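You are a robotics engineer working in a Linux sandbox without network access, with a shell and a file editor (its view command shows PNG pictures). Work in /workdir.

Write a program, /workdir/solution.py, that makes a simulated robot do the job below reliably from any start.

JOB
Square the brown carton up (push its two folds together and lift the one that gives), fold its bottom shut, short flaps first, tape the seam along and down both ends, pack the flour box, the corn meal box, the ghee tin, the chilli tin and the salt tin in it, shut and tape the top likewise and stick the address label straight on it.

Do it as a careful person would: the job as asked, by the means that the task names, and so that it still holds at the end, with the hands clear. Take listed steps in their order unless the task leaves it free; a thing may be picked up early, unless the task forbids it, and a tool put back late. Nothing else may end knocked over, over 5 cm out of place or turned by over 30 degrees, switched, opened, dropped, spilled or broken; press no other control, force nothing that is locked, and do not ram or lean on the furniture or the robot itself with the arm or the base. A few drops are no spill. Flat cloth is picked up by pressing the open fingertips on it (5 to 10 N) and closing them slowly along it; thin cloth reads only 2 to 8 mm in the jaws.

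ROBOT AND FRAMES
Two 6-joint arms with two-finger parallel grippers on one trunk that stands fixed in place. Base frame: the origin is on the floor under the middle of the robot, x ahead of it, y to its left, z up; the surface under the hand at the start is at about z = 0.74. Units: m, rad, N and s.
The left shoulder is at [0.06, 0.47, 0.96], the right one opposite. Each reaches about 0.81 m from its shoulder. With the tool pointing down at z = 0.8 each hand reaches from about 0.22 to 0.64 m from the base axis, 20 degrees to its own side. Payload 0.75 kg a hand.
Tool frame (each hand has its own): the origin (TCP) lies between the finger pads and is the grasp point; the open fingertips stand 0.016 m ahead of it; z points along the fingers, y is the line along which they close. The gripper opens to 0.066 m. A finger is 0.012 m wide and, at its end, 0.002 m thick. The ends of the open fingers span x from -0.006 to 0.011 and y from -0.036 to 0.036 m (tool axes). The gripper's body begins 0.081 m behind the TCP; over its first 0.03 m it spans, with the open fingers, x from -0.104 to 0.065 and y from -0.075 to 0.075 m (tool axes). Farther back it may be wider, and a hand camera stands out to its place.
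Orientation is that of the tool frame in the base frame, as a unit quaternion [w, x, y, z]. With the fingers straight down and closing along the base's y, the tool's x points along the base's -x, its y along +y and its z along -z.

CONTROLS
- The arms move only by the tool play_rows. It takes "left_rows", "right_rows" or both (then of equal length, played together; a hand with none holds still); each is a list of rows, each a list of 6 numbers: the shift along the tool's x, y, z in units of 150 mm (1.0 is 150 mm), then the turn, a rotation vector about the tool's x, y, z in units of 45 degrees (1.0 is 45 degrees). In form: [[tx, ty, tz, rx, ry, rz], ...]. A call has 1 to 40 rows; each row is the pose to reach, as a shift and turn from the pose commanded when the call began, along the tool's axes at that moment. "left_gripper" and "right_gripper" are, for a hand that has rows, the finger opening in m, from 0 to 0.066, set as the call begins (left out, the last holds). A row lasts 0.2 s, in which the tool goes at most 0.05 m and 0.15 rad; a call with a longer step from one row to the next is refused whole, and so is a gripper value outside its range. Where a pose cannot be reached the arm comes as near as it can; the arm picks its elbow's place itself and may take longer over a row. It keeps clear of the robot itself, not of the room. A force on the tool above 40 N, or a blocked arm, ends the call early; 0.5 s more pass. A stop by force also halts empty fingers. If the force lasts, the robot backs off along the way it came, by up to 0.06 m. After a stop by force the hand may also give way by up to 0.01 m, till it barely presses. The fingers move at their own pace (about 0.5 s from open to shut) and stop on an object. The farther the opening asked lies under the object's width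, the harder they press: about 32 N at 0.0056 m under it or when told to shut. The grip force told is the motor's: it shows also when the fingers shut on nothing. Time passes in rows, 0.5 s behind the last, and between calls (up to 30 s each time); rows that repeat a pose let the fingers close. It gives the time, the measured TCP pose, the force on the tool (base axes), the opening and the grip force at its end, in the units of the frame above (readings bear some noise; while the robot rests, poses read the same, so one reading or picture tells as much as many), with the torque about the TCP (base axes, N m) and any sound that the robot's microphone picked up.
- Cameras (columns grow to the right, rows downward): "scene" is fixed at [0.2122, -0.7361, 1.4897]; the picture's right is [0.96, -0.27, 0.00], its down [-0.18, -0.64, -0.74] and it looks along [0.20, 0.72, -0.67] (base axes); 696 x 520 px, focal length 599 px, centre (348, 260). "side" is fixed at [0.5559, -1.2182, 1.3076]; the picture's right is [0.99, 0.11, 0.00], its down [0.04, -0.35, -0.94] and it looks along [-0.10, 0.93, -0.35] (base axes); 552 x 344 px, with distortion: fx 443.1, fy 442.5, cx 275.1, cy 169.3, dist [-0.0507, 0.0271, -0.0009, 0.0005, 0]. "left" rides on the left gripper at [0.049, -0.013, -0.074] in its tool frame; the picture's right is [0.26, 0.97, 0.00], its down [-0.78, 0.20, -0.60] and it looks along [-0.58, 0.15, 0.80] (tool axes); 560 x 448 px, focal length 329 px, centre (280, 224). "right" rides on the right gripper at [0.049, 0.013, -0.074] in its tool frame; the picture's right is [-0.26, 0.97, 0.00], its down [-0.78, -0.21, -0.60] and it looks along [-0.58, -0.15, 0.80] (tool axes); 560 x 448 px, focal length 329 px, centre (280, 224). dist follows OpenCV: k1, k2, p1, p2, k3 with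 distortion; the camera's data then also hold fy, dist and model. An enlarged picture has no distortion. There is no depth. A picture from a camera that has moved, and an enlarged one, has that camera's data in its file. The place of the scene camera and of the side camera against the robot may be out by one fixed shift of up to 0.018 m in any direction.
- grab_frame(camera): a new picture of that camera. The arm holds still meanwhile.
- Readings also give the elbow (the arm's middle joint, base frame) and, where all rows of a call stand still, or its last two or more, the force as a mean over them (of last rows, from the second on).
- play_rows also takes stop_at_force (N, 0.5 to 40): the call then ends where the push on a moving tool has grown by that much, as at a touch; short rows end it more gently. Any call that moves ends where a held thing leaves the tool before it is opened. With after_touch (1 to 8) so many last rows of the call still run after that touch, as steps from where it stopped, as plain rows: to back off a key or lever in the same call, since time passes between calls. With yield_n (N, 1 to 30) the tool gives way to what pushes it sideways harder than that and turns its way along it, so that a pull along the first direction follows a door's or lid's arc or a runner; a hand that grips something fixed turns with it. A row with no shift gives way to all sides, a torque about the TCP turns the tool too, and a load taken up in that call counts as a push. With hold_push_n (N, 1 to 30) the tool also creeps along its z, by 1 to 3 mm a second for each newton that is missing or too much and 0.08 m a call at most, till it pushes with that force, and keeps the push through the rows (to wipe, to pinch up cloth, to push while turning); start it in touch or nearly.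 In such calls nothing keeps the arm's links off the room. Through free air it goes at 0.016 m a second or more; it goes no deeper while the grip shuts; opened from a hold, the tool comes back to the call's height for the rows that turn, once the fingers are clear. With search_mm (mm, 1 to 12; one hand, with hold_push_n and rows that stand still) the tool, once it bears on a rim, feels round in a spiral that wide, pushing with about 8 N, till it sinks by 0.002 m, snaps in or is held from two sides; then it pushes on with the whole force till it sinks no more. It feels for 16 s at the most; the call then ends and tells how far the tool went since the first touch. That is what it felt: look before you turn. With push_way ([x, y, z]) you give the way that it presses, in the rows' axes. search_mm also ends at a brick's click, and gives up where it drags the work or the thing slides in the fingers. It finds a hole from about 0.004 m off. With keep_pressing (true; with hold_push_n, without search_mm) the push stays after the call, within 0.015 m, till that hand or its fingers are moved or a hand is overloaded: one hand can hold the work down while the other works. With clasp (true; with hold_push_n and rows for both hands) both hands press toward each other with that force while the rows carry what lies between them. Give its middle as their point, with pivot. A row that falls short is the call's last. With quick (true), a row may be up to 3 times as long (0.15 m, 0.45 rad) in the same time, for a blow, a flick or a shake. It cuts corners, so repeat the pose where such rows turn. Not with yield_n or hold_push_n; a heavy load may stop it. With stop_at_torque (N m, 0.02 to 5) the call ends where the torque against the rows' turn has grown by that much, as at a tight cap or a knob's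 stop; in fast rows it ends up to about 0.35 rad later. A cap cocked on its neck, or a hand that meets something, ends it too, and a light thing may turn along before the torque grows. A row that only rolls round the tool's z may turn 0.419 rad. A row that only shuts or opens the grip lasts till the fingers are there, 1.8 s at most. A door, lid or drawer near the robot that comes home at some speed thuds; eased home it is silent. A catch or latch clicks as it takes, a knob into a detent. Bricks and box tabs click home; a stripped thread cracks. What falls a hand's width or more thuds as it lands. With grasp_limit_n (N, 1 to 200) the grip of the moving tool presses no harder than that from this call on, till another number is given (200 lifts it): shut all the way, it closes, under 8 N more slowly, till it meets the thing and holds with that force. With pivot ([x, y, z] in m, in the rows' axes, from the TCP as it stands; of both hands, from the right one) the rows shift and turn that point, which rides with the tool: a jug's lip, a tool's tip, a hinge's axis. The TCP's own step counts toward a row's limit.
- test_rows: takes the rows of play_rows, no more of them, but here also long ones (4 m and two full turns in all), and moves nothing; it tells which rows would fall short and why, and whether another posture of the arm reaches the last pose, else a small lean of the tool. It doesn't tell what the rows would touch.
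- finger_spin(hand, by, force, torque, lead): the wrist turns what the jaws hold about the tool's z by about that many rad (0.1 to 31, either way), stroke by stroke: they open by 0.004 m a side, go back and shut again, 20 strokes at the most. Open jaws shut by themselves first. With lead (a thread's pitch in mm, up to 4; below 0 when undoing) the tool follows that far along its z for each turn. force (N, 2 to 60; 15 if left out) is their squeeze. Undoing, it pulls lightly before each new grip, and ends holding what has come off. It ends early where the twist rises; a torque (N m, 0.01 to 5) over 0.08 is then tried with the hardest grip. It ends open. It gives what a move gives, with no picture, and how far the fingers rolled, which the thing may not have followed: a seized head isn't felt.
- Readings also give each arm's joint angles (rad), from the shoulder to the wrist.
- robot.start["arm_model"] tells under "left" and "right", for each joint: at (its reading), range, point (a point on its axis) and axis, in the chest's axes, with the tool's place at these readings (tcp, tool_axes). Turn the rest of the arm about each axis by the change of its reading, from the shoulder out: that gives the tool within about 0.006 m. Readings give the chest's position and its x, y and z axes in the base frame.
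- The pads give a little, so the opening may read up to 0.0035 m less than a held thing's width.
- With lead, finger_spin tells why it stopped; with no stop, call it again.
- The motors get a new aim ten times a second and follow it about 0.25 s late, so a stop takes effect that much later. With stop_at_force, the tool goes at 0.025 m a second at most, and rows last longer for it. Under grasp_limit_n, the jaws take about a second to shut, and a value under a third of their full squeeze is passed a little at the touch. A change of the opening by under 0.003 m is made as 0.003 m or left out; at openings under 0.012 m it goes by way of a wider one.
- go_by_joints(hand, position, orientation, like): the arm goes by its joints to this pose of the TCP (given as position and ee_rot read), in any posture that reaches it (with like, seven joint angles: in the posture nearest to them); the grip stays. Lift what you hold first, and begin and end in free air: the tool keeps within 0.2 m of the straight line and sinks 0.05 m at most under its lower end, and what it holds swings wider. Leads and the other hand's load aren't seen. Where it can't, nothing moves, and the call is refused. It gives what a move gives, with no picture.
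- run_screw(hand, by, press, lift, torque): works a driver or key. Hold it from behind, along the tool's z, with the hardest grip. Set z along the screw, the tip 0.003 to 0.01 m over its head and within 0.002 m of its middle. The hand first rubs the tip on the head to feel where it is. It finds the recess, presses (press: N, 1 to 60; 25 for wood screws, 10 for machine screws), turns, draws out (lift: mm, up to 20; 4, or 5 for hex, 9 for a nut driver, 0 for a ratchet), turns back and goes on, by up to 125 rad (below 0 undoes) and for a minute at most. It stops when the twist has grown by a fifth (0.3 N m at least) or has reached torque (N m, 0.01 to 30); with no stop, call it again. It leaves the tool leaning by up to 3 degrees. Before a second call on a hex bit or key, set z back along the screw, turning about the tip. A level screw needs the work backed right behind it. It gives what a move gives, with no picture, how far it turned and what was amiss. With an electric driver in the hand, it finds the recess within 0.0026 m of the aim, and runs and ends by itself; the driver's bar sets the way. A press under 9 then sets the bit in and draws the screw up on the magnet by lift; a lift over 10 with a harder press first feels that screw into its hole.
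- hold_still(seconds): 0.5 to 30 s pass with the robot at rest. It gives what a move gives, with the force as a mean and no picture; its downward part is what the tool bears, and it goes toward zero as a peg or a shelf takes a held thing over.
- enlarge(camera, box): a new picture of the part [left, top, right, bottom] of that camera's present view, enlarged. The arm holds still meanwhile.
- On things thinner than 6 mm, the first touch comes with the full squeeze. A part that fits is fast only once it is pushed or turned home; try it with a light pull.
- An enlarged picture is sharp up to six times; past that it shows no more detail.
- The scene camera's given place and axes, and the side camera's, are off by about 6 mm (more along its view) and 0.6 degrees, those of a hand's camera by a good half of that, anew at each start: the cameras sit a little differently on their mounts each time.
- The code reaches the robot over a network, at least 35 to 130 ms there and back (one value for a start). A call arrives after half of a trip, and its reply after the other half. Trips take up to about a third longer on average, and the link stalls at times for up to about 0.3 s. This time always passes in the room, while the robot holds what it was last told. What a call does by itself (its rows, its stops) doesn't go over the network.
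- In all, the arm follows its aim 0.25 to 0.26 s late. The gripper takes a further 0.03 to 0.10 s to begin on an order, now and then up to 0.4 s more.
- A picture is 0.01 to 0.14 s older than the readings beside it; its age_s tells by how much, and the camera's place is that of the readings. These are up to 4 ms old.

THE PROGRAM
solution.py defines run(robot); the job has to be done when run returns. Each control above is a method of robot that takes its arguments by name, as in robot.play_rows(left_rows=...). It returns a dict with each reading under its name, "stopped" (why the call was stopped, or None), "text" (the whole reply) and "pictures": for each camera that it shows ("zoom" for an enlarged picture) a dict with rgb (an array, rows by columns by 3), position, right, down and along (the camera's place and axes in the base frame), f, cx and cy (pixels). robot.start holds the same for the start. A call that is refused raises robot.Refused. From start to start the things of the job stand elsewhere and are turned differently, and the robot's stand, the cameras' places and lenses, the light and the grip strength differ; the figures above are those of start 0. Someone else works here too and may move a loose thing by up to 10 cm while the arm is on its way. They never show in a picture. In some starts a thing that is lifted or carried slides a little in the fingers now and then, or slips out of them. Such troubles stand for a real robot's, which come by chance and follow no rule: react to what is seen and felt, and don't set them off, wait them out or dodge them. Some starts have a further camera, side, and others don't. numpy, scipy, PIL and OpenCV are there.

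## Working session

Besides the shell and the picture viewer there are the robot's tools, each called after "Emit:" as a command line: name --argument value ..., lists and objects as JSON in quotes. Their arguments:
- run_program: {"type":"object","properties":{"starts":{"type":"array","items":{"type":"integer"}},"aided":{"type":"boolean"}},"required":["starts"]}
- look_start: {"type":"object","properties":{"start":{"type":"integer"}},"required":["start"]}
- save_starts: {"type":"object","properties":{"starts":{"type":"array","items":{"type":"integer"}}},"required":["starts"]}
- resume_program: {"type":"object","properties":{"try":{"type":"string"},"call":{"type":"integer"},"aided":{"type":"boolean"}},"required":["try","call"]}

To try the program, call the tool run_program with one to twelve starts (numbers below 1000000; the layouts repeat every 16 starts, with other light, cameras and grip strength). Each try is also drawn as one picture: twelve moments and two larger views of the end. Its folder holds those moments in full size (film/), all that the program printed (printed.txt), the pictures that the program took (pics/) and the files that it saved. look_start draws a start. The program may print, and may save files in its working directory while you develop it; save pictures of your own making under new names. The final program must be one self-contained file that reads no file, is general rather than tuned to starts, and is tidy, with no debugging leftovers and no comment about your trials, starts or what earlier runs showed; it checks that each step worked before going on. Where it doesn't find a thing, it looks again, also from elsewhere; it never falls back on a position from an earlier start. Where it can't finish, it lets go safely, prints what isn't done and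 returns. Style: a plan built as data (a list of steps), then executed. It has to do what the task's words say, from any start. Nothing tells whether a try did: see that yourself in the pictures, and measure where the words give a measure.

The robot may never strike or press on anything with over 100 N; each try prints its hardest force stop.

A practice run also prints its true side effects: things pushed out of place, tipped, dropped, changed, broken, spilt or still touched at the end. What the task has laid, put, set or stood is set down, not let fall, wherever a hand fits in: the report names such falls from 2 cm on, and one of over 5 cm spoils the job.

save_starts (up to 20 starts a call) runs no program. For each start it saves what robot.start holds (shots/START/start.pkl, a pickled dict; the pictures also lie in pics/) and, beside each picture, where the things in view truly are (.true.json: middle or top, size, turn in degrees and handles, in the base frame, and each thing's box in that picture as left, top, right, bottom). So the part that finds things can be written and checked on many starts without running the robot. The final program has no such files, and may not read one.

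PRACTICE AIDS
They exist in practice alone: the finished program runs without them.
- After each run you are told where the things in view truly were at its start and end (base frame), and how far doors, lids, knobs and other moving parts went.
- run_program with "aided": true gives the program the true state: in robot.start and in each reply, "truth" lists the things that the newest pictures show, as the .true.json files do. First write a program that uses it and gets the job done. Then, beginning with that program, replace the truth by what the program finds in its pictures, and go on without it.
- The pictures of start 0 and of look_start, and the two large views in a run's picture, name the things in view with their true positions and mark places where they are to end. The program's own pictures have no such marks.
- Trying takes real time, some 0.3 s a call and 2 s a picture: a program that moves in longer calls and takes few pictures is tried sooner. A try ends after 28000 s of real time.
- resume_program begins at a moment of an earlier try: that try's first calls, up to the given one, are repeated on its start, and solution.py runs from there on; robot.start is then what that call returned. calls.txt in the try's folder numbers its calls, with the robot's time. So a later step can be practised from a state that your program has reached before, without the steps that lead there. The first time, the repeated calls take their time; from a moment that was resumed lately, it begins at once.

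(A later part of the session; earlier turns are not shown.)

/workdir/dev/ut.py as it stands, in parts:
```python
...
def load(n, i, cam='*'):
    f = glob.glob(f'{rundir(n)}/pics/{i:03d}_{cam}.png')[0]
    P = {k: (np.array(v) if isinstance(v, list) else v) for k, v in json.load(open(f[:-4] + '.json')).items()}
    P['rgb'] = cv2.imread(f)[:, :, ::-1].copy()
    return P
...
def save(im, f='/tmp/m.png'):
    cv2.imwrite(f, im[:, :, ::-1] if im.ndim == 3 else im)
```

```bash
cd /workdir/dev; cat s4.py s5.py
```

```text
def top_hand(arm, kind, a):
    """Outward normal, hinge distance, sideways offset and hand orientation for a top flap at angle a."""
    if kind == "long":
        o = -arm.side * Y
        return o, 0.075, 0.032 * arm.side * X, axes(slant(np.interp(a, [-12, 20, 70], [0, 20, 28]), -o), x=o)
    o = arm.side * X
    if arm.side > 0:
        return o, 0.105, -0.01 * Y, axes(slant(np.interp(a, [-12, 10, 120], [5, 25, 15]), -X), x=-Y)
    return o, 0.105, -0.01 * Y, axes(unit(slant(22, -Y) + 0.1 * X), x=Y)
def on_flap(B, rim, arm, kind, a, off=0.005):
    o, h, aside, R = top_hand(arm, kind, a); t = rad(a)
    if a > 0:
        r = np.interp(a, [30, 90], [0.062, 0.05 if kind == "long" else 0.045])
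        p = rim * UP + h * o + r * (math.cos(t) * UP - math.sin(t) * o) + off * (math.sin(t) * UP + math.cos(t) * o)
    else:
        p = (rim + 0.077 * math.cos(t) - 0.016) * UP + (h - 0.077 * math.sin(t) + off + 0.003) * o
    return B @ tip(p + aside, R)
def in_flap(B, rim, arm, kind, a, off=0.004):
    o, h, aside, R = top_hand(arm, kind, 20); t = rad(a)
    if kind == "long":
        R = axes(slant(25, -o) - 0.15 * X * (arm.side > 0), x=o)
        off += max(0, 0.017 * math.tan(rad(25 + a)))
    r = np.interp(-a, [90, 125], [0.06, 0.055])
    return B @ tip(rim * UP + h * o + r * (math.cos(t) * UP - math.sin(t) * o) - off * (math.sin(t) * UP + math.cos(t) * o) + aside, R)
def splay2(b, B, rim, kind, upto):
    P = lambda arm, a, off=0.004: in_flap(B, rim, arm, kind, a, off)
    def normal(arm, a):
        t = rad(min(a, -25 if kind == "long" else -20)); return B[:3, :3] @ (math.sin(t) * UP + math.cos(t) * top_hand(arm, kind, 0)[0])
    for arm in b.arms: b.ready(arm, [shifted(P(arm, 0, 0.028), 0.06 * UP)] + [P(arm, a) for a in (0, -45, -90, upto)])
    g = 0.05 if kind == "long" else 0
    b.move({arm: P(arm, 0, 0.028) for arm in b.arms}, grips={b.L: g, b.R: g})
    follow(b, [(-a, m) for a, m in ((0, 1), (8, 3), (16, 1), (25, 0), (35, 0), (48, 0), (62, 0), (76, 0), (90, 0), (102, 0), (114, 0), (125, 0)) if a <= -upto], P, normal)
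    b.move({arm: [P(arm, -80), P(arm, -50, 0.015), shifted(P(arm, -40, 0.02), 0.08 * UP)] for arm in b.arms}, step=0.02); state(b, "off")
def item(b, name):
    t = truth(b)[name]
    return level([*t["centre"][:2], TABLE], rad(t["yaw"]))
GOODS = {"flour box": (0.054, 0.042), "corn meal box": (0.054, 0.042), "ghee tin": (0.054, 0.042), "chilli tin": (0.046, 0.036), "salt tin": (0.046, 0.036)}

def pack(b, name, s, y, z, turn, lean):
    L = b.L; w, h = GOODS[name]
    H = tip([0, 0, h - 0.019], axes(slant(lean, -X), x=X))
    def frame():
        I = item(b, name); p = I[:3, 3]
        out = math.atan2(p[1] - 0.47, p[0] - 0.06)
        yaw = math.atan2(I[1, 1], I[0, 1]) if "box" in name else out
        return level(p, out + wrap(yaw - out, math.pi) + math.pi)
    for attempt in range(3):
        I = frame()
        b.ready(L, [shifted(I @ H, 0.10 * UP), I @ H, shifted(I @ H, 0.2 * UP)])
        b.move({L: shifted(I @ H, 0.045 * UP)}, grips={L: 0.066})
        if apart(I, frame())[0] > 0.004: print("moved"); continue
        b.settle(L)
        b.move({L: I @ H}, step=0.01); brief(b, "at", "L")
        b.move({}, grips={L: 0}, rest=4, grasp_limit_n=15); brief(b, "shut", "L"); print(b.last["left_gripper_force"])
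        b.move({L: shifted(I @ H, 0.03 * UP)}, step=0.01)
        if not b.last["stopped"]: b.move({L: shifted(I @ H, 0.2 * UP)})
        brief(b, "up", "L")
        if L.gap > w - 0.005 and not b.last["stopped"]: break
        b.took(b.robot.hold_still(seconds=1)); print(truth(b).get(name))
    t = truth(b).get(name); print(t and (mm(at(inv(L.T @ inv(H)), t["centre"])), t["yaw"], t["tilt"]))
    B = box_frame(b, rad(150))
    goal = B @ level([s, y, z], rad(turn))
    L.trim = np.zeros(3)
    print("room", L.room(L.q_aim, [shifted(goal @ H, 0.2 * UP), goal @ H]))
    b.move({L: [shifted(goal @ H, 0.2 * UP), shifted(goal @ H, (0.12 - z) * UP)]}); b.settle(L)
    b.move({L: shifted(goal @ H, 0.004 * UP)}, step=0.012); brief(b, "in", "L"); state(b)
    t = truth(b).get(name); print(t and (mm(at(inv(B), t["centre"])), round(deg(wrap(rad(t["yaw"]) - math.atan2(B[1, 1], B[0, 1]), math.pi))), t["tilt"]))
    b.move({}, grips={L: L.gap + 0.009}, rest=2)
    b.move({L: shifted(goal @ H, 0.05 * UP)}, step=0.015); b.move({L: shifted(goal @ H, 0.2 * UP)}); state(b)
    t = truth(b).get(name); print(t and (mm(at(inv(B), t["centre"])), round(deg(wrap(rad(t["yaw"]) - math.atan2(B[1, 1], B[0, 1]), math.pi))), t["tilt"]))
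def true_box(b):
    cs, ys = [], []
    for n, t in truth(b).items():
        if "carton" in n and "flap" in n and abs(t["axis"][2]) < 0.3:
            p, a = np.array(t["pivot"]), unit(t["axis"])
            lo = 0.866 if b.memo.get("inverted") else 0.79
            inward = np.cross(a, UP if p[2] > lo else -UP); short = "left" in n or "right" in n
            cs.append(p + (0.105 if short else 0.075) * inward)
            if not short: ys.append(math.atan2(a[1], a[0]))
    if "brown carton" in truth(b): ys = [rad(truth(b)["brown carton"]["yaw"])]
    if not cs or not ys: return b.memo["box"]
    c = np.mean(cs, 0); c[2] = TABLE
    b.memo["box"] = c, ys[0]
    return c, ys[0]
def presser(B, rim, s, z, lean=53, off=20, y=-0.012):
    return B @ tip([s, y, rim + z], axes(slant(lean, -X * math.cos(rad(off)) + Y * math.sin(rad(off))), x=Y * math.cos(rad(off)) + X * math.sin(rad(off))))
def follow(b, stages, pose_of, normal_of, most=14, arms=None, f=None):
    arms = arms or b.arms
    f = f or {arm: 0.0 for arm in arms}
    for a, more in stages:
        n = {arm: normal_of(arm, a) for arm in arms}
        b.move({arm: pose_of(arm, a) for arm in arms}, pushes={arm: (f[arm] + more) * n[arm] for arm in arms}, step=0.012)
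        if b.last["stopped"]: break
        for arm in arms: f[arm] = np.clip(f[arm] + more + 0.8 * (arm.lag @ n[arm]) / arm.give(n[arm]), 0, most)
        print(a, [f"{f[arm]:.1f} {mm(arm.lag)}" for arm in arms], end=""); state(b)
    return f
def shut_top(b):
    L, R = b.L, b.R
    B = box_frame(b, rad(150)); rim = 0.099
    def normal(kind):
        return lambda arm, a: B[:3, :3] @ -(math.cos(rad(max(a, 0))) * top_hand(arm, kind, 0)[0] + math.sin(rad(max(a, 0))) * UP)
    P = lambda arm, a, off=0.005: on_flap(B, rim, arm, "short", a, off)
    for arm in b.arms: b.ready(arm, [shifted(P(arm, -53, 0.025), 0.06 * UP)] + [P(arm, a) for a in (-53, 0, 45, 95)])
    b.move({arm: P(arm, -53, 0.025) for arm in b.arms}, grips={L: 0, R: 0})
    f = follow(b, ((-50, 0), (-36, 1), (-22, 1), (-8, 1), (4, 0), (16, 0), (28, 0), (40, 0), (52, 0), (64, 0), (77, 0), (90, 0), (97, 0)), P, normal("short"))
    follow(b, ((110, 0), (125, 0)), P, normal("short"), arms=[R], f=f)
    b.took(b.robot.hold_still(seconds=10))
    b.move({arm: [P(arm, 80), P(arm, 50, 0.015), shifted(P(arm, 40, 0.02), 0.08 * UP)] for arm in b.arms}, step=0.02); state(b, "off")
    B = box_frame(b, rad(150))
    Q = lambda arm, a, off=0.005: on_flap(B, 0.1025, arm, "long", a, off)
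    b.move({R: shifted(Q(R, -58, 0.03), 0.12 * UP)})
    b.ready(R, [shifted(Q(R, -58, 0.025), 0.06 * UP)] + [Q(R, a) for a in (-58, 0, 45, 90)])
    off = deg(math.atan2(B[1, 0], B[0, 0])) - 146
    H = lambda s, z: presser(B, rim, s, z, 46, off, -0.055)
    b.ready(L, [H(-0.046, 0.1), H(-0.046, 0.04), H(-0.046, -0.02)])
    b.move({L: H(-0.046, 0.052)}); b.settle(L)
    for s, z, f in ((-0.046, 0.025, 2), (-0.046, 0.01, 5), (-0.048, -0.004, 7), (-0.05, -0.010, 9)):
        b.move({L: H(s, z)}, pushes={L: -f * UP}, step=0.01); brief(b, "press", "L"); state(b)
    both(b, at(B, rim * UP), 0.18)
    b.move({R: Q(R, -58, 0.025)}, grips={R: 0.04})
    f = follow(b, ((-50, 0), (-36, 1), (-22, 1), (-8, 1), (4, 0), (14, 0), (24, 0), (33, 0), (42, 0)), Q, normal("long"), arms=[R])
    both(b, at(B, rim * UP), 0.18)
    b.move({L: [shifted(H(-0.05, 0.02), -0.005 * B[:3, 1]), shifted(H(-0.05, 0.12), -0.04 * B[:3, 1])]}, step=0.015); state(b, "left off")
    follow(b, ((52, 0), (63, 0), (75, 0), (90, 0)), Q, normal("long"), arms=[R], f=f)
    b.move({}, pushes={R: -12 * UP})
    b.ready(L, [shifted(Q(L, -58, 0.025), 0.06 * UP)] + [Q(L, a) for a in (-58, 0, 45, 90)])
    b.move({L: Q(L, -58, 0.025)}, grips={L: 0.04})
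    follow(b, ((-50, 0), (-36, 1), (-22, 1), (-8, 1), (4, 0), (16, 0), (28, 0), (40, 0), (52, 0), (64, 0), (77, 0), (90, 0), (90, 0)), Q, normal("long"), arms=[L])
    both(b, at(B, rim * UP), 0.18)
    b.move({arm: [Q(arm, 60), Q(arm, 30, 0.02), shifted(Q(arm, 20, 0.035), 0.05 * UP)] for arm in b.arms}, step=0.02); state(b, "off")

def shift_box(b, B, goal):
    hand = lambda arm, C, d, z=0.065: C @ tip([0, -arm.side * (0.0786 + d), z], axes(slant(30, arm.side * Y), x=-arm.side * Y))
    path = [blend(B, goal, s) for s in (0.33, 0.66, 1)]
    for arm in b.arms: b.ready(arm, [hand(arm, B, 0.035, 0.16), hand(arm, B, 0.02)] + [hand(arm, C, 0) for C in path])
    b.move({arm: hand(arm, B, 0.02) for arm in b.arms}, grips={b.L: 0.066, b.R: 0.066}); b.settle(*b.arms)
    b.move({arm: hand(arm, B, 0.003) for arm in b.arms}, pushes={arm: arm.side * 5 * B[:3, 1] for arm in b.arms}, step=0.01); state(b, "clasp")
    b.move({arm: [hand(arm, C, 0.003) for C in path] for arm in b.arms}, pushes={arm: arm.side * 5 * goal[:3, 1] for arm in b.arms}, step=0.01, turn=0.05); state(b, "there"); brief(b)
    b.move({arm: hand(arm, goal, 0.02) for arm in b.arms}, step=0.008)
    b.move({arm: hand(arm, goal, 0.035, 0.2) for arm in b.arms}); state(b, "off")
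def tape(b, G, top, pn=48):
    L, R = b.L, b.R
    B = box_frame(b, rad(150)); lead = B[:3, 0]
    H = grip_on_gun(46, -0.038)
    then = [gun_at(B, s, top + z, p) @ H for s, z, p in ((-0.15, 0.05, 15), (-0.14, -0.06, 2), (-0.11, 0.02, 15), (0.1, 0.016, 30), (0.12, -0.065, pn))]
    take_gun(b, G, then)
    H = true_grip(b); hold_gun(R, H)
    press = lambda z, s=0.035: B @ tip([s, 0, top + z], axes(slant(20, -X), x=X))
    b.ready(L, [press(0.09), press(0)])
    b.move({L: press(0.065)}, grips={L: 0.066}); b.settle(L)
    b.move({L: press(0.013)}, pushes={L: -8 * UP}, step=0.01); brief(b, "press", "L"); state(b)
    b.move({L: press(0.013)}, grips={L: 0.035}, pushes={L: -8 * UP}, rest=1)
    b.move({L: press(0.004)}, pushes={L: -18 * UP}, step=0.01, rest=1); brief(b, "press", "L"); state(b)
    B = box_frame(b, rad(150)); lead = B[:3, 0]
    def go(pts, push, tag, **k):
        b.move({R: [gun_at(B, s, top + z, phi) @ H for s, z, phi in pts]}, pushes={R: push}, step=k.pop("step", 0.008), **k)
        print(tag, pts[-1], mm(at(inv(B), at(R.T @ inv(H), ROLLER)) - top * UP), b.last["stopped"] or "", end=""); state(b)
    go([(-0.16, 0.06, 12)], 0 * UP, "over", step=0.03); H = true_grip(b); hold_gun(R, H)
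    go([(-0.15, -0.02, 4), (-0.14, -0.055, 2)], 0 * UP, "beside", step=0.02); b.settle(R)
    go([(-0.125, -0.06, 2)], 4 * lead, "wall")
    go([(-0.125, -0.004, 5)], 4 * lead + 2 * UP, "edge")
    go([(-0.125, 0.01, 10), (-0.118, 0.022, 15)], 1 * lead + 3 * UP, "edge")
    go([(-0.105, 0.022, 16), (-0.095, 0.016, 16)], 1 * lead - 3 * UP, "top")
    go([(-0.045, 0.016, 12)], -7 * UP, "top")
    b.move({L: press(0.01)}, rest=1)
    b.move({L: [press(0.03, 0.06), press(0.07, 0.12), shifted(press(0.08, 0.12), -0.16 * B[:3, 1])]}); state(b, "off")
    side = lambda z, s=0.0: B @ tip([s, -0.05, top + z], axes(slant(48, Y), x=-Y))
    b.ready(L, [shifted(side(0.05), -0.04 * B[:3, 1]), side(0)])
    b.move({L: side(0.025)}, grips={L: 0.05})
    b.move({L: side(0.004)}, pushes={L: -14 * UP}, step=0.01); state(b, "side")
    for s, phi in ((0.0, 16), (0.03, 20), (0.06, 24), (0.10, 30)): go([(s, 0.016, phi)], -7 * UP, "top")
    go([(0.115, 0.014, 36), (0.128, 0.010, pn - 6)], -3.5 * UP, "edge")
    go([(0.126, -0.004, pn)], -1 * UP - 2 * lead, "edge")
    go([(0.120, -0.006, pn)], -1 * UP - 6 * lead, "edge")
    for z in (-0.025, -0.045, -0.065): go([(0.120, z, pn)], -1 * UP - 6 * lead, "wall")
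    both(b, at(B, [0.11, 0, top]), 0.15)
    go([(0.14, -0.06, pn)], 0 * UP, "off")
    b.move({R: [shifted(R.aim, 0.13 * B[:3, 1] + 0.02 * UP), shifted(R.aim, 0.2 * B[:3, 1] + 0.15 * UP)]}, step=0.02); state(b, "away")
    b.move({L: side(0.01)}); b.move({L: [side(0.05), shifted(side(0.08), 0.1 * Y)]}); state(b)
    H = true_grip(b); hold_gun(R, H); R.trim = np.zeros(3)
    b.move({R: [shifted(G @ H, 0.25 * UP - 0.03 * Y), shifted(G @ H, 0.04 * UP)]}); b.settle(R)
    b.move({R: shifted(G @ H, 0.002 * UP)}, step=0.008)
    R.hold(None); b.move({R: G @ H}, rest=1)
    b.move({}, grips={R: 0.045}, rest=2)
    b.move({R: [backed(R.aim, 0.06), shifted(backed(R.aim, 0.08), 0.15 * UP)]}); print(truth(b).get("red tape gun"))
```

```bash
cd /workdir/dev; cat e12.py e13.py e21.py e22.py e25.py e26.py e27.py; cat off.py r3.py; cat ut.py
```

```text
def box(b):
    T = truth(b); l = np.array(T["brown carton left wall"]["centre"]); r = np.array(T["brown carton right wall"]["centre"])
    c = (l + r) / 2; u = l - r; u[2] = 0
    return c, unit(u)
def main(b):
    sync(b); L, R = b.L, b.R
    b.took(b.robot.hold_still(seconds=0.5))
    c, u = box(b); print(c, u)
    hz = 0.866 + 0.0465
    def flap(arm, a, r, t, off=0.006):
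        s = arm.side; a = rad(a)
        d = math.cos(a) * UP - s * math.sin(a) * u; n = math.sin(a) * UP + s * math.cos(a) * u
        H = np.array([c[0], c[1], hz]) + s * 0.105 * u
        return tip(H + r * d + off * n, axes(slant(t, -s * u), y=u))
    for arm in b.arms: b.ready(arm, [shifted(flap(arm, 0, 0.06, 35, 0.03), 0.05 * UP), flap(arm, 0, 0.06, 35), flap(arm, 130, 0.035, 15)])
    b.move({arm: flap(arm, 0, 0.06, 35, 0.03) for arm in b.arms}, grips={L: 0, R: 0}); state(b, "beside")
    for aa in ([0, 20, 40], [60, 75, 90], [105, 120], [135]):
        b.move({arm: [flap(arm, a, np.interp(a, [0, 90, 130], [0.06, 0.05, 0.04]), np.interp(a, [0, 60, 120], [35, 30, 15])) for a in aa] for arm in b.arms}, step=0.01); brief(b); state(b, str(aa[-1]))
    both(b, c + 0.08 * UP, 0.2)
    b.took(b.robot.hold_still(seconds=8)); state(b, "held")
    b.move({arm: [flap(arm, 90, 0.04, 15), flap(arm, 90, 0.04, 15, 0.10)] for arm in b.arms}, step=0.015); state(b, "off")
    for t in (2, 10, 20):
        b.took(b.robot.hold_still(seconds=t)); state(b, f"+{t}")
    both(b, c + 0.08 * UP, 0.2)
def box(b):
    T = truth(b); l = np.array(T["brown carton left wall"]["centre"]); r = np.array(T["brown carton right wall"]["centre"])
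    c = (l + r) / 2; u = l - r; u[2] = 0
    return c, unit(u)
def main(b):
    sync(b); L, R = b.L, b.R
    b.took(b.robot.hold_still(seconds=0.5))
    c, u = box(b); print(c, u)
    hz = 0.866 + 0.0465
    def flap(arm, a, r, t, off=0.004):
        s = arm.side; a = rad(a)
        d = math.cos(a) * UP - s * math.sin(a) * u; n = math.sin(a) * UP + s * math.cos(a) * u
        H = np.array([c[0], c[1], hz]) + s * 0.105 * u
        return tip(H + r * d + off * n, axes(slant(t, -s * u), y=u))
    for top, hold in ((150, 10), (150, 30), (165, 30)):
        b.move({arm: [flap(arm, a, np.interp(a, [90, 130], [0.045, 0.04]), np.interp(a, [90, 130], [15, 8])) for a in (70, 90, 110, 130, top)] for arm in b.arms}, pushes={arm: 2 * arm.side * u - 2 * UP for arm in b.arms}, step=0.01); brief(b); state(b, f"at {top}")
        b.took(b.robot.hold_still(seconds=hold)); state(b, f"held {hold}")
        b.move({arm: [flap(arm, 120, 0.04, 10), flap(arm, 90, 0.04, 15), flap(arm, 90, 0.04, 15, 0.04)] for arm in b.arms}, step=0.015); state(b, "off")
    b.move({arm: flap(arm, 90, 0.04, 15, 0.12) for arm in b.arms})
    both(b, c + 0.08 * UP, 0.2)
RESUME = 50
def frames(b, tag):
    T = truth(b); c = T.get("brown carton"); i = T.get("brown carton inside")
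    print(tag, c and (mm(c["centre"]), c["yaw"], c["tilt"]), i and (mm(i["top"]), i["yaw"]), "L", mm(b.L.lag), "R", mm(b.R.lag), "gap", b.L.gap, b.R.gap)
def main(b):
    L, R = b.L, b.R
    B, H = b.memo["B"], b.memo["H"]; lead = B[:3, 0]; top = 0.1788
    side = lambda z, s=0.0: B @ tip([s, -0.05, top + z], axes(slant(48, Y), x=-Y))
    b.move({L: side(0.01)}); b.move({L: [side(0.05), shifted(side(0.08), 0.1 * Y)]})
    H = true_grip(b); hold_gun(R, H)
    G = level([0.506, -0.183, 0.769], rad(-1))
    b.move({R: [shifted(G @ H, 0.25 * UP - 0.03 * Y), shifted(G @ H, 0.04 * UP)]}); brief(b, "over", "R")
    b.move({R: shifted(G @ H, 0.002 * UP)}, step=0.008); brief(b, "down", "R"); print(truth(b).get("red tape gun"))
    R.hold(None); b.move({R: G @ H}, rest=1); print(truth(b).get("red tape gun"))
    b.move({}, grips={R: 0.045}, rest=2); print(truth(b).get("red tape gun"))
    b.move({R: [backed(R.aim, 0.06), shifted(backed(R.aim, 0.08), 0.15 * UP)]}); print(truth(b).get("red tape gun"))
    B = box_frame(b, rad(150))
    spot = np.array([0.035, 0, 0.145])
    def hands(C, d):
        return {arm: C @ shifted(swung(tip([0, -arm.side * (0.0786 + d), 0], axes(slant(87, arm.side * Y), x=-UP)), np.zeros(3), Y, rad(45)), spot) for arm in b.arms}
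    mid = np.array([0, 0, 0.1])
    def C(a, h): return B @ swung(pose(-mid + h * UP), h * UP, Y, -rad(a))
    path = [C(0, 0.1), C(0, 0.125), C(20, 0.15), C(45, 0.16), C(70, 0.15), C(90, 0.125), C(90, 0.1086)]
    far = hands(B, 0.035)
    for arm in b.arms: b.ready(arm, [shifted(far[arm], 0.10 * UP), far[arm]] + [hands(c, 0)[arm] for c in path])
    b.move(far, grips={L: 0.042, R: 0.042}); frames(b, "beside")
    P = {arm: arm.side * 6 * B[:3, 1] for arm in b.arms}
    b.move(hands(B, 0), pushes=P, step=0.01); frames(b, "clasp")
    b.move({arm: [hands(c, 0)[arm] for c in path[:4]] for arm in b.arms}, pushes=P, step=0.015, turn=0.08); frames(b, "half")
    both(b, at(B, 0.12 * UP), 0.25)
    b.move({arm: [hands(c, 0)[arm] for c in path[4:]] for arm in b.arms}, pushes=P, step=0.012, turn=0.08); frames(b, "down")
    b.move(hands(path[-1], 0.015), step=0.006); frames(b, "loose")
    far = hands(path[-1], 0.04)
    b.move({arm: [far[arm], shifted(far[arm], 0.17 * UP)] for arm in b.arms}); frames(b, "off")
    b.swing(R, R.park, R.q_park)
    both(b, at(B, 0.12 * UP), 0.25)
    E = path[-1]; print("expected inside", mm(at(E, [0, 0, 0.171])))
    # pinch the upper short flap: in the bottom-up frame it hangs at x=+0.105, z 0..0.077
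    Hh = tip([0.105, 0, 0.03], axes(UP * math.cos(rad(20)) + Y * math.sin(rad(20)), y=X))
    if (E @ Hh)[1, 0] > 0: Hh = Hh @ level([0, 0, 0], math.pi)
    goal = level([0.385, 0.0, TABLE], rad(150)) @ pose([0, 0, 0.1788], rotm(Y, math.pi))
    def between(s):
        M = blend(E @ pose(mid), goal @ pose(mid), s) @ pose(-mid)
        low = min(at(M, [x, 0, z])[2] for x in (-0.109, 0.109) for z in (0, 0.179))
        return shifted(M, (TABLE + 0.015 - low) * UP)
    path = [between(s) @ Hh for s in np.linspace(0, 1, 7)] + [goal @ Hh]
    b.ready(L, [backed(E @ Hh, 0.06), E @ Hh] + path)
    b.move({L: E @ Hh}, grips={L: 0.05}, step=0.015)
    b.move({}, grips={L: 0}, rest=3); frames(b, "pinch")
    b.move({L: path[:4]}, step=0.015, turn=0.08); frames(b, "half"); both(b, at(B, 0.12 * UP), 0.25)
    b.move({L: path[4:]}, step=0.012, turn=0.08); frames(b, "down")
    b.move({}, grips={L: 0.03}, rest=2)
    b.move({L: backed(L.aim, 0.07)}); frames(b, "set"); state(b); both(b, at(B, 0.12 * UP), 0.25)
RESUME = 52
def frames(b, tag):
    T = truth(b); c = T.get("brown carton"); i = T.get("brown carton inside")
    print(tag, c and (mm(c["centre"]), c["yaw"], c["tilt"]), i and (mm(i["top"]), i["yaw"]), "L", mm(b.L.lag), "R", mm(b.R.lag), "gap", b.L.gap, b.R.gap)
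def state(b, tag=""):
    T = truth(b); out = []
    for n, t in T.items():
        if n == "brown carton": out.append(f"C{mm(t['centre'])} y{t['yaw']:.0f} t{t['tilt']}")
        elif "top flap" in n: out.append(n.split()[2][0].upper() + f"t={t['now']:.0f}")
    print("   ", tag, " ".join(sorted(out)))
def splay(b, B, rim, upto):
    def flap(arm, a, r, t, off=0.004):
        s = -arm.side; a = rad(a)
        d = math.cos(a) * UP + s * math.sin(a) * Y; n = math.sin(a) * UP - s * math.cos(a) * Y
        return B @ tip(rim * UP + s * 0.075 * Y + r * d + off * n, axes(slant(t, -s * Y), x=s * Y))
    t = 38
    off = lambda a: 0.004 + max(0, 0.017 * math.tan(rad(t - a)))
    for arm in b.arms: b.ready(arm, [shifted(flap(arm, 0, 0.06, t, 0.03), 0.06 * UP)] + [flap(arm, a, 0.06, t) for a in (0, 45, 90)])
    b.move({arm: flap(arm, 0, 0.06, t, 0.028) for arm in b.arms}, grips={b.L: 0.05, b.R: 0.05})
    f = {arm: 0.0 for arm in b.arms}
    for a, more in ((0, 1), (8, 3), (16, 1), (25, 0), (35, 0), (48, 0), (62, 0), (76, 0), (90, 0), (105, 0)):
        if a > upto: break
        n = {arm: B[:3, :3] @ (-arm.side * math.cos(rad(max(a, t))) * Y - math.sin(rad(max(a, t))) * UP) for arm in b.arms}
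        b.move({arm: flap(arm, a, 0.06, t, off(a)) for arm in b.arms}, pushes={arm: (f[arm] + more) * n[arm] for arm in b.arms}, step=0.012)
        for arm in b.arms: f[arm] = np.clip(f[arm] + more + 0.8 * (arm.lag @ n[arm]) / arm.give(n[arm]), 0, 14)
        print(f"{a} f={f[b.L]:.1f} {f[b.R]:.1f}", mm(b.L.lag), mm(b.R.lag)); state(b)
    both(b, at(B, rim * UP), 0.2)
    b.move({arm: [flap(arm, 60, 0.06, t), flap(arm, 30, 0.06, t, 0.02), shifted(flap(arm, 20, 0.06, t, 0.02), 0.08 * UP)] for arm in b.arms}, step=0.02); state(b, "off")
def main(b):
    L, R = b.L, b.R
    b.took(b.robot.hold_still(seconds=0.5))
    b.swing(L, L.park, L.q_park)
    mid = np.array([0, 0, 0.1])
    E = level([0.37, 0.01, TABLE], rad(150)) @ swung(pose(-mid + 0.1086 * UP), 0.1086 * UP, Y, -rad(90))
    E = shifted(E, np.array([0.326, 0.025, 0.955]) - at(E, [0.105, 0, 0.04]))
    Hh = tip([0.105, 0, 0.03], axes(UP * math.cos(rad(35)) - Y * math.sin(rad(35)), y=-X))
    goal = level([0.385, 0.01, TABLE], rad(150)) @ pose([0, 0, 0.1788], rotm(Y, math.pi))
    def between(s):
        M = blend(E @ pose(mid), goal @ pose(mid), s) @ pose(-mid)
        low = min(at(M, [x, 0, z])[2] for x in (-0.109, 0.109) for z in (0, 0.179))
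        return shifted(M, (TABLE + 0.02 - low) * UP)
    path = [between(s) @ Hh for s in np.linspace(0, 1, 7)] + [goal @ Hh]
    b.ready(R, [backed(E @ Hh, 0.07), E @ Hh] + path)
    b.move({R: E @ Hh}, grips={R: 0.05}, step=0.015)
    b.move({}, grips={R: 0}, rest=3); frames(b, "pinch")
    b.move({R: path[:4]}, step=0.015, turn=0.08); frames(b, "half"); both(b, at(goal, 0.06 * UP), 0.25)
    b.move({R: path[4:7]}, step=0.012, turn=0.08); frames(b, "over"); state(b)
    b.move({R: path[7]}, step=0.008, turn=0.08); frames(b, "down")
    b.move({}, grips={R: 0.03}, rest=2)
    b.move({R: backed(R.aim, 0.07)}); frames(b, "set"); state(b)
    for n, t in truth(b).items():
        if "carton" in n: print(t)
    B = box_frame(b, rad(150)); print(B[:3, 3])
    b.memo["B"] = B
    splay(b, B, 0.1025, 90)
    both(b, at(B, 0.1 * UP), 0.2)
RESUME = 53
def main(b):
    for a in b.arms: a.trim = np.zeros(3)
    b.took(b.robot.hold_still(seconds=0.5))
    B = box_frame(b, rad(150))
    splay2(b, B, 0.1025, "long", -102)
    B = box_frame(b, rad(150))
    splay2(b, B, 0.099, "short", -102)
    b.move({b.R: b.R.park, b.L: b.L.park})
    for a in (("ghee tin", -0.058, 0.031, 0.0072, -40, 15), ("chilli tin", -0.058, -0.035, 0.0072, 40, 15), ("salt tin", -0.008, 0, 0.0072, 0, 15), ("flour box", 0.053, 0, 0.0072, 90, 0), ("corn meal box", 0.053, 0, 0.0492, 90, 0)):
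        print("==", a[0]); pack(b, *a)
    b.move({b.L: b.L.park}); both(b, at(B, 0.1 * UP), 0.2)
RESUME = 63
def main(b):
    b.took(b.robot.hold_still(seconds=0.5))
    shut_top(b)
RESUME = 66
def main(b):
    b.took(b.robot.hold_still(seconds=0.5))
    shift_box(b, box_frame(b, rad(150)), level([0.375, 0.0, TABLE], rad(154)))
    b.move({b.L: b.L.park})
    tape(b, level([0.506, -0.176, 0.769], rad(3)), 0.105)
    B = box_frame(b, rad(150))
    T = look_pose("left", at(B, [0.26, -0.05, 0.26]), at(B, [0.08, 0, 0.08]), -UP)
    b.ready(b.L, [T]); snap(b, "left"); both(b, at(B, 0.08 * UP), 0.15)
import pickle
exec(open('/workdir/dev/core.py').read())
np.set_printoptions(precision=2, suppress=True, linewidth=200)
st=pickle.load(open('/workdir/shots/8/start.pkl','rb'))
L,R=Arm('left',st),Arm('right',st)
def allik(a,T):
    out=[]
    for q3 in (-2.5,-1.2,0,1.2,2.5):
        for q4 in (-1,1):
            for q5 in (-2,0,2):
                q0=a.q.copy(); q0[2:]=1.3,q3,q4,q5
                q,e=a.ik(T,q0,80)
                if e<1e-3 and not any(np.abs(q-o).max()<0.05 for o in out): out.append(q)
    return out
exec(open('off.py').read()); exec(open('s4.py').read())
def wd(a,T): return np.linalg.norm(at(T,[0,0,-0.2])-[0.06,0.47*a.side,0.96])
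def show(a,Ts,tag):
    best=max([(a.room(q,Ts),tuple(q)) for q in a.postures(Ts[0])] or [(-2,())])
    print(tag,a.name,round(best[0],2),np.array(best[1]),'wd',round(max(wd(a,T) for T in Ts),3))
for c in ([0.395,0.033],[0.36,0.01],[0.41,-0.01]):
  B=level([*c,TABLE],rad(148))
  for lean in (15,22,28,38):
    for a in (L,R):
        o=-a.side*Y
        Ts=[B@tip(0.1025*UP+0.075*o+0.06*(math.cos(t)*UP-math.sin(t)*o),axes(slant(lean,-o),x=o)) for t in np.radians([10,-45,-90,-125])]
        show(a,Ts,f'{c} {lean}')
  for a in (L,R): show(a,[in_flap(B,0.099,a,'short',x) for x in (10,-45,-102)],'short')
import json, glob, cv2, numpy as np, pickle, os
def rundir(n):
    runs = sorted(glob.glob('/workdir/runs/*'))
    return runs[n] if n < 0 else glob.glob(f'/workdir/runs/{n:03d}_*')[0]
def load(n, i, cam='*'):
    f = glob.glob(f'{rundir(n)}/pics/{i:03d}_{cam}.png')[0]
    P = {k: (np.array(v) if isinstance(v, list) else v) for k, v in json.load(open(f[:-4] + '.json')).items()}
    P['rgb'] = cv2.imread(f)[:, :, ::-1].copy()
    return P
def back(P, uv, z):
    d = P['along'] + (uv[0] - P['cx']) / P['f'] * P['right'] + (uv[1] - P['cy']) / P['f'] * P['down']
    return P['position'] + d * (z - P['position'][2]) / d[2]
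def ortho(P, o, ex, ey, w, h, res):
    u, v = np.meshgrid(np.arange(-w / 2, w / 2, res), np.arange(h / 2, -h / 2, -res))
    d = np.asarray(o) + u[..., None] * np.asarray(ex) + v[..., None] * np.asarray(ey) - P['position']
    z = d @ P['along']
    return cv2.remap(P['rgb'], (P['cx'] + P['f'] * (d @ P['right']) / z).astype('f4'), (P['cy'] + P['f'] * (d @ P['down']) / z).astype('f4'), cv2.INTER_CUBIC)
def grid(im, w, h, res, step=0.01):
    im = im.copy(); o = im.copy()
    for k in range(-int(w / 2 / step), int(w / 2 / step) + 1):
        x = int((k * step + w / 2) / res); cv2.line(o, (x, 0), (x, im.shape[0]), (0, 255, 255) if k % 5 else (255, 255, 0), 1)
        if k % 5 == 0: cv2.putText(im, f'{k*step*1000:.0f}', (x + 2, 12), 0, 0.4, (255, 255, 255), 1)
    for k in range(-int(h / 2 / step), int(h / 2 / step) + 1):
        y = int((h / 2 - k * step) / res); cv2.line(o, (0, y), (im.shape[1], y), (0, 255, 255) if k % 5 else (255, 255, 0), 1)
        if k % 5 == 0: cv2.putText(im, f'{k*step*1000:.0f}', (2, y - 2), 0, 0.4, (255, 255, 255), 1)
    return cv2.addWeighted(im, 0.75, o, 0.25, 0)
def save(im, f='/tmp/m.png'):
    cv2.imwrite(f, im[:, :, ::-1] if im.ndim == 3 else im)
```

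```bash
cd /workdir/dev; ls /workdir/runs | tail -5; python3 mont.py l -c 3 -s 0.7 457 459 470 471 472
```

```text
063_start8
064_start8
065_start8
066_start8
067_start8
/workdir/runs/067_start8 5 (728, 1461, 3)
```

View /tmp/m.png

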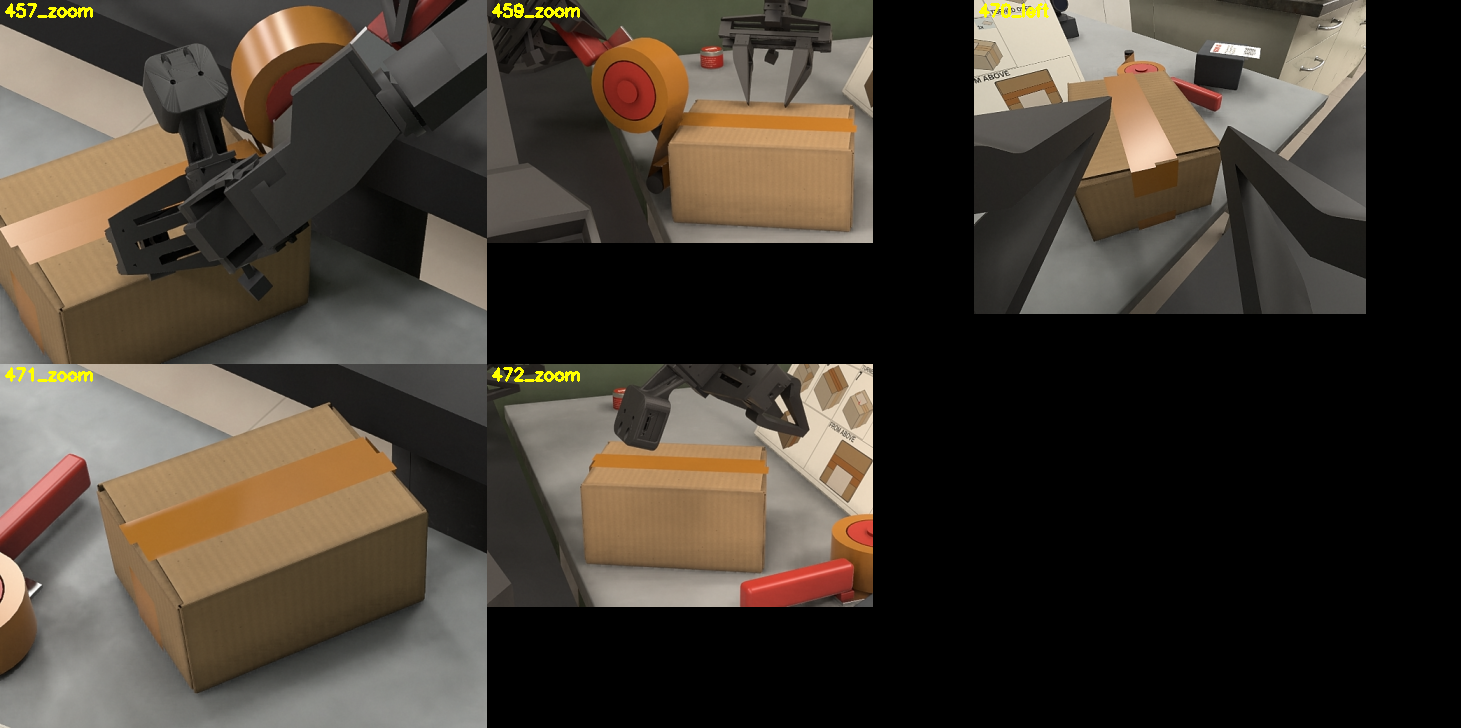

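```bash
cd /workdir/dev; ./lg 200 | tail -60; ls /workdir/runs/067_start8
```

```text
   grip: tips [-39, -16, -26] beta 45.6 lean -1.3 gap 0.0217
room 0.4602068458776929
   grip: tips [-39, -16, -26] beta 45.6 lean -1.3 gap 0.0217
press L tip=[333,30,856] lag=[-4,-4,2] F=[-2,1,10] g=65.7 
     Bt=78 C[327, -59, 792] y153 t90 Ft=85 Lt=90 Rt=89
press L tip=[334,32,850] lag=[-5,-6,-1] F=[0,1,28] g=34.4 
     Bt=89 C[327, -59, 792] y153 t90 Ft=90 Lt=90 Rt=90
over (-0.16, 0.06, 12) [-160, 1, 57] 
     Bt=89 C[327, -59, 792] y153 t90 Ft=90 Lt=90 Rt=90
   grip: tips [-38, -16, -26] beta 46.4 lean -2.2 gap 0.0217
beside (-0.14, -0.055, 2) [-143, 1, -57] 
     Bt=89 C[327, -59, 792] y153 t90 Ft=90 Lt=90 Rt=90
wall (-0.125, -0.06, 2) [-112, -4, -62] 
     Bt=89 C[327, -59, 792] y153 t90 Ft=90 Lt=90 Rt=90
edge (-0.125, -0.004, 5) [-111, -5, -5] 
     Bt=89 C[327, -59, 792] y153 t90 Ft=90 Lt=90 Rt=90
      heard rip 686.0
edge (-0.118, 0.022, 15) [-108, -7, 24] 
     Bt=89 C[327, -59, 792] y153 t90 Ft=90 Lt=90 Rt=90
      heard rip 687.5
top (-0.095, 0.016, 16) [-88, -2, 13] 
     Bt=90 C[327, -59, 792] y153 t90 Ft=90 Lt=90 Rt=90
      heard rip 689.1
top (-0.045, 0.016, 12) [-45, 3, 13] 
     Bt=90 C[327, -59, 792] y153 t90 Ft=90 Lt=90 Rt=90
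    off Bt=90 C[327, -59, 792] y153 t90 Ft=90 Lt=90 Rt=90
    side Bt=90 C[327, -59, 792] y153 t90 Ft=90 Lt=90 Rt=90
      heard rip, rip 701.1
top (0.0, 0.016, 16) [4, 3, 13] 
     Bt=90 C[327, -59, 792] y153 t90 Ft=90 Lt=90 Rt=90
      heard rip 702.9
top (0.03, 0.016, 20) [31, 2, 13] 
     Bt=90 C[327, -59, 792] y153 t90 Ft=90 Lt=90 Rt=90
      heard rip 704.7
top (0.06, 0.016, 24) [61, 2, 13] 
     Bt=90 C[327, -59, 792] y153 t90 Ft=90 Lt=90 Rt=90
      heard rip 706.9
top (0.1, 0.016, 30) [101, 2, 13] 
     Bt=90 C[327, -59, 792] y153 t90 Ft=90 Lt=90 Rt=90
edge (0.128, 0.01, 42) [136, 3, 0] 
     Bt=90 C[327, -59, 792] y153 t90 Ft=90 Lt=90 Rt=90
edge (0.126, -0.004, 48) [117, -2, -1] 
     Bt=90 C[327, -59, 792] y153 t90 Ft=90 Lt=90 Rt=90
      heard rip 712.0
edge (0.12, -0.006, 48) [101, -4, -3] 
     Bt=90 C[327, -59, 792] y153 t90 Ft=90 Lt=90 Rt=90
      heard snap 713.4
wall (0.12, -0.025, 48) [100, -7, -13] 
     Bt=90 C[327, -59, 792] y153 t90 Ft=90 Lt=90 Rt=90
      heard rip, snap, rip, snap 714.6
wall (0.12, -0.045, 48) [102, -13, -16] 
     Bt=90 C[327, -59, 792] y153 t90 Ft=90 Lt=90 Rt=90
wall (0.12, -0.065, 48) [101, -8, -55] 
     Bt=90 C[327, -59, 792] y153 t90 Ft=90 Lt=90 Rt=90
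off (0.14, -0.06, 48) [142, -3, -57] 
     Bt=90 C[327, -59, 792] y153 t90 Ft=90 Lt=90 Rt=90
    away Bt=90 C[327, -59, 792] y153 t90 Ft=90 Lt=90 Rt=90
     Bt=90 C[327, -59, 792] y153 t90 Ft=90 Lt=90 Rt=90
   grip: tips [-45, -14, -27] beta 44.2 lean -5.7 gap 0.022
{'name': 'red tape gun', 'centre': [0.509, -0.172, 0.769], 'size': [0.307, 0.125, 0.058], 'yaw': 4.0, 'tilt': 0, 'foot_top_z': [0.74, 0.798], 'handles': [[0.417, -0.196, 0.769]]}
calls.txt
film
film.png
log.txt
pics
printed.txt
solution.py
states.pkl
```

```bash
cd /workdir/dev; python3 - <<'E'
from ut import *
a=load(67,471)['rgb'][180:480,100:400]; b=load(67,470)['rgb'][170:370,130:330]
a=cv2.resize(a,(720,720),interpolation=cv2.INTER_CUBIC); b=cv2.resize(b,(720,720),interpolation=cv2.INTER_CUBIC)
save(np.clip(np.hstack([a,b]).astype(float)*1.4,0,255).astype('u1'))
E
```

```text
(no output)
```

View /tmp/m.png

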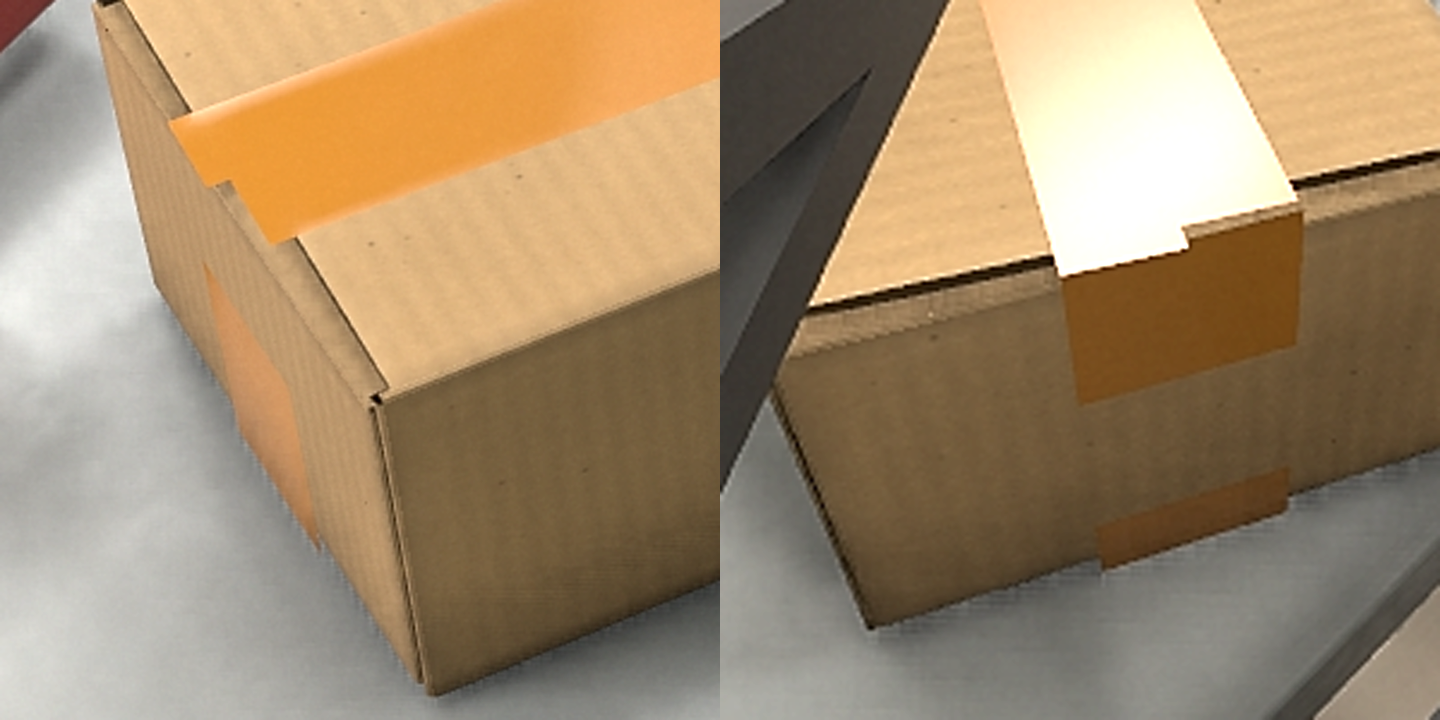

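```bash
cd /workdir/dev; for r in 044 045 046 047 048 049 050; do echo "== $r"; grep -v "^    " /workdir/runs/${r}_start8/log.txt | cut -c1-120 | head -0; grep -E "heard|wall|edge|top \(|beside" /workdir/runs/${r}_start8/log.txt | cut -c1-130 | head -30; done 2>/dev/null | tail -70; cat gun.py | head -40
```

```text
wall 2 roller=[-124,-2,-59] R tip=[514,-39,1045] lag=[0,-1,1] F=[16,10,0] g=21.7 
wall 3 roller=[-126,-1,-52] R tip=[513,-39,1053] lag=[1,-1,1] F=[3,-2,-7] g=21.7 
wall 4 roller=[-125,-3,-42] R tip=[511,-37,1063] lag=[3,-3,0] F=[-4,-8,-6] g=22.0 
  NOTE heard rip
wall 5 roller=[-125,-4,-34] R tip=[507,-33,1072] lag=[7,-7,-2] F=[2,-4,-1] g=22.9 
  NOTE heard rip
edge roller=[-126,-5,-15] R tip=[497,-27,1093] lag=[8,-9,3] F=[5,0,-11] g=22.9 
edge roller=[-98,-10,15] R tip=[469,-10,1124] lag=[10,-13,-1] F=[18,20,5] g=21.7 
  NOTE heard rip
  NOTE heard rip
  NOTE heard rip
== 045
beside roller=[-138,2,-61] R tip=[524,-46,1037] lag=[-1,2,1] F=[2,2,2] g=21.7 
wall roller=[-125,0,-64] R tip=[511,-36,1035] lag=[3,-4,4] F=[16,8,-4] g=22.0 
edge roller=[-123,-4,-4] R tip=[502,-31,1096] lag=[3,-5,-1] F=[1,-3,-12] g=22.0 
  NOTE heard rip
edge roller=[-110,-3,22] R tip=[475,-17,1123] lag=[4,-6,-1] F=[19,20,6] g=22.0 
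  NOTE heard rip, rip
  NOTE heard rip
  NOTE heard snap, rip, rip
== 046
beside t=256.2 roller=[-138,2,-61] R tip=[524,-46,1037] lag=[-1,2,1] F=[2,2,2] g=21.7 
wall t=257.6 roller=[-124,-2,-64] R tip=[511,-36,1035] lag=[3,-4,4] F=[24,14,0] g=22.0 
edge t=259.7 roller=[-125,-3,-4] R tip=[502,-31,1096] lag=[3,-5,0] F=[1,-4,-12] g=22.0 
  NOTE heard rip
edge t=261.5 roller=[-110,-5,22] R tip=[475,-16,1123] lag=[5,-6,-1] F=[19,20,6] g=22.0 
  NOTE heard rip
  NOTE heard rip, rip, rip, rip
edge t=282.7 roller=[130,12,-7] R tip=[176,130,1067] lag=[5,-1,11] F=[3,-23,-11] g=21.7 
edge t=284.5 roller=[108,8,-6] R tip=[170,139,1044] lag=[-16,4,2] F=[3,-22,-7] g=21.7 
wall t=286.2 roller=[103,5,-30] R tip=[169,144,1011] lag=[-20,3,2] F=[1,1,0] g=21.7 
wall t=287.7 roller=[103,7,-62] R tip=[169,142,981] lag=[-21,5,2] F=[-1,4,0] g=21.7 
  NOTE heard snap
== 047
  NOTE heard snap
edge t=284.6 roller=[128,9,-7] R tip=[175,130,1067] lag=[5,0,11] F=[2,-24,-11] g=21.7 
edge t=286.5 roller=[108,5,-6] R tip=[169,140,1044] lag=[-15,3,2] F=[1,-5,-3] g=22.0 
wall t=288.0 roller=[102,2,-31] R tip=[169,143,1011] lag=[-21,4,1] F=[-1,2,1] g=21.7 
wall t=289.4 roller=[102,4,-62] R tip=[169,142,981] lag=[-21,5,2] F=[-1,4,1] g=21.7 
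== 048
  NOTE heard rip
  NOTE heard rip
  NOTE heard rip
  NOTE heard rip
edge t=284.8 roller=[129,8,-6] R tip=[176,129,1068] lag=[4,0,10] F=[1,-18,-8] g=21.7 
edge t=286.6 roller=[117,3,-10] R tip=[163,142,1043] lag=[-9,1,3] F=[4,-26,-8] g=22.0 
wall t=288.2 roller=[117,2,-36] R tip=[158,144,1011] lag=[-10,2,2] F=[-2,-2,0] g=22.0 
wall t=289.6 roller=[118,5,-68] R tip=[157,144,981] lag=[-9,2,2] F=[-3,4,0] g=22.0 
== 049
edge t=286.9 roller=[98,8,13] R tip=[159,142,1038] lag=[-6,2,8] F=[6,-25,-3] g=22.3 
edge t=287.9 roller=[94,7,13] R tip=[162,143,1034] lag=[-14,4,3] F=[4,-18,-1] g=22.3 
edge t=288.9 roller=[80,6,12] R tip=[174,142,1030] lag=[-28,6,-3] F=[0,4,4] g=22.3 
wall t=290.2 roller=[75,3,13] R tip=[179,140,1029] lag=[-29,6,-11] F=[-5,29,1] g=22.3 
  NOTE heard rip
wall t=291.1 roller=[69,3,13] R tip=[179,141,1019] lag=[-29,5,-16] F=[-3,11,6] g=23.2 
  NOTE heard rip
wall t=292.1 roller=[62,1,14] R tip=[180,141,1009] lag=[-30,4,-20] F=[-2,5,10] g=23.9 
wall t=293.1 roller=[58,3,12] R tip=[180,143,993] lag=[-31,2,-20] F=[-1,6,9] g=25.4 
  NOTE heard snap
== 050
edge t=286.1 roller=[137,8,-4] R tip=[161,138,1065] lag=[5,-1,9] F=[4,-26,-10] g=21.7 
edge t=287.9 roller=[118,3,-6] R tip=[155,145,1038] lag=[-8,2,1] F=[6,-26,-7] g=22.0 
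      heard rip 289.1
edge t=289.1 roller=[119,3,-22] R tip=[166,142,1036] lag=[-14,2,0] F=[-9,35,-3] g=23.6 
wall t=290.3 roller=[117,6,-37] R tip=[166,141,1021] lag=[-14,3,2] F=[-8,32,-4] g=23.2 
wall t=291.3 roller=[119,4,-49] R tip=[168,141,1011] lag=[-16,3,-3] F=[-5,4,0] g=23.2 
      heard rip 292.2
wall t=292.2 roller=[119,5,-64] R tip=[168,142,995] lag=[-16,3,-3] F=[-5,4,2] g=23.6 
wall t=293.4 roller=[118,7,-79] R tip=[168,142,981] lag=[-16,3,-3] F=[-4,0,0] g=23.6 
      heard snap 306.8
import sys; sys.path.insert(0,'/workdir/dev')
from off import *
ROLLER = np.array([0.141, -0.050, 0.0])
def gun_at(p, phi, lead):
    x = -math.cos(phi) * UP - math.sin(phi) * lead
    y = -math.cos(phi) * lead + math.sin(phi) * UP
    Rm = np.column_stack([x, y, np.cross(x, y)])
    return pose(np.asarray(p) - Rm @ ROLLER, Rm)
def path(c,az,top,be,p0=5,p1=55,gx=-0.045):
    H = tip([gx, -0.0167, -0.026], axes([math.sin(be), 0, -math.cos(be)], y=[0, -1, 0]))
    l=heading(rad(az)); c=np.array([c[0],c[1],top])
    W=lambda s,z,phi: gun_at(c+s*l+z*UP,rad(phi),l)@H
    return [W(-0.13,-0.05,p0),W(-0.12,0.012,p0),W(0,0.012,15),W(0.12,0.012,p1-15),W(0.12,-0.055,p1),W(0.12,-0.055,p1-20)]
```

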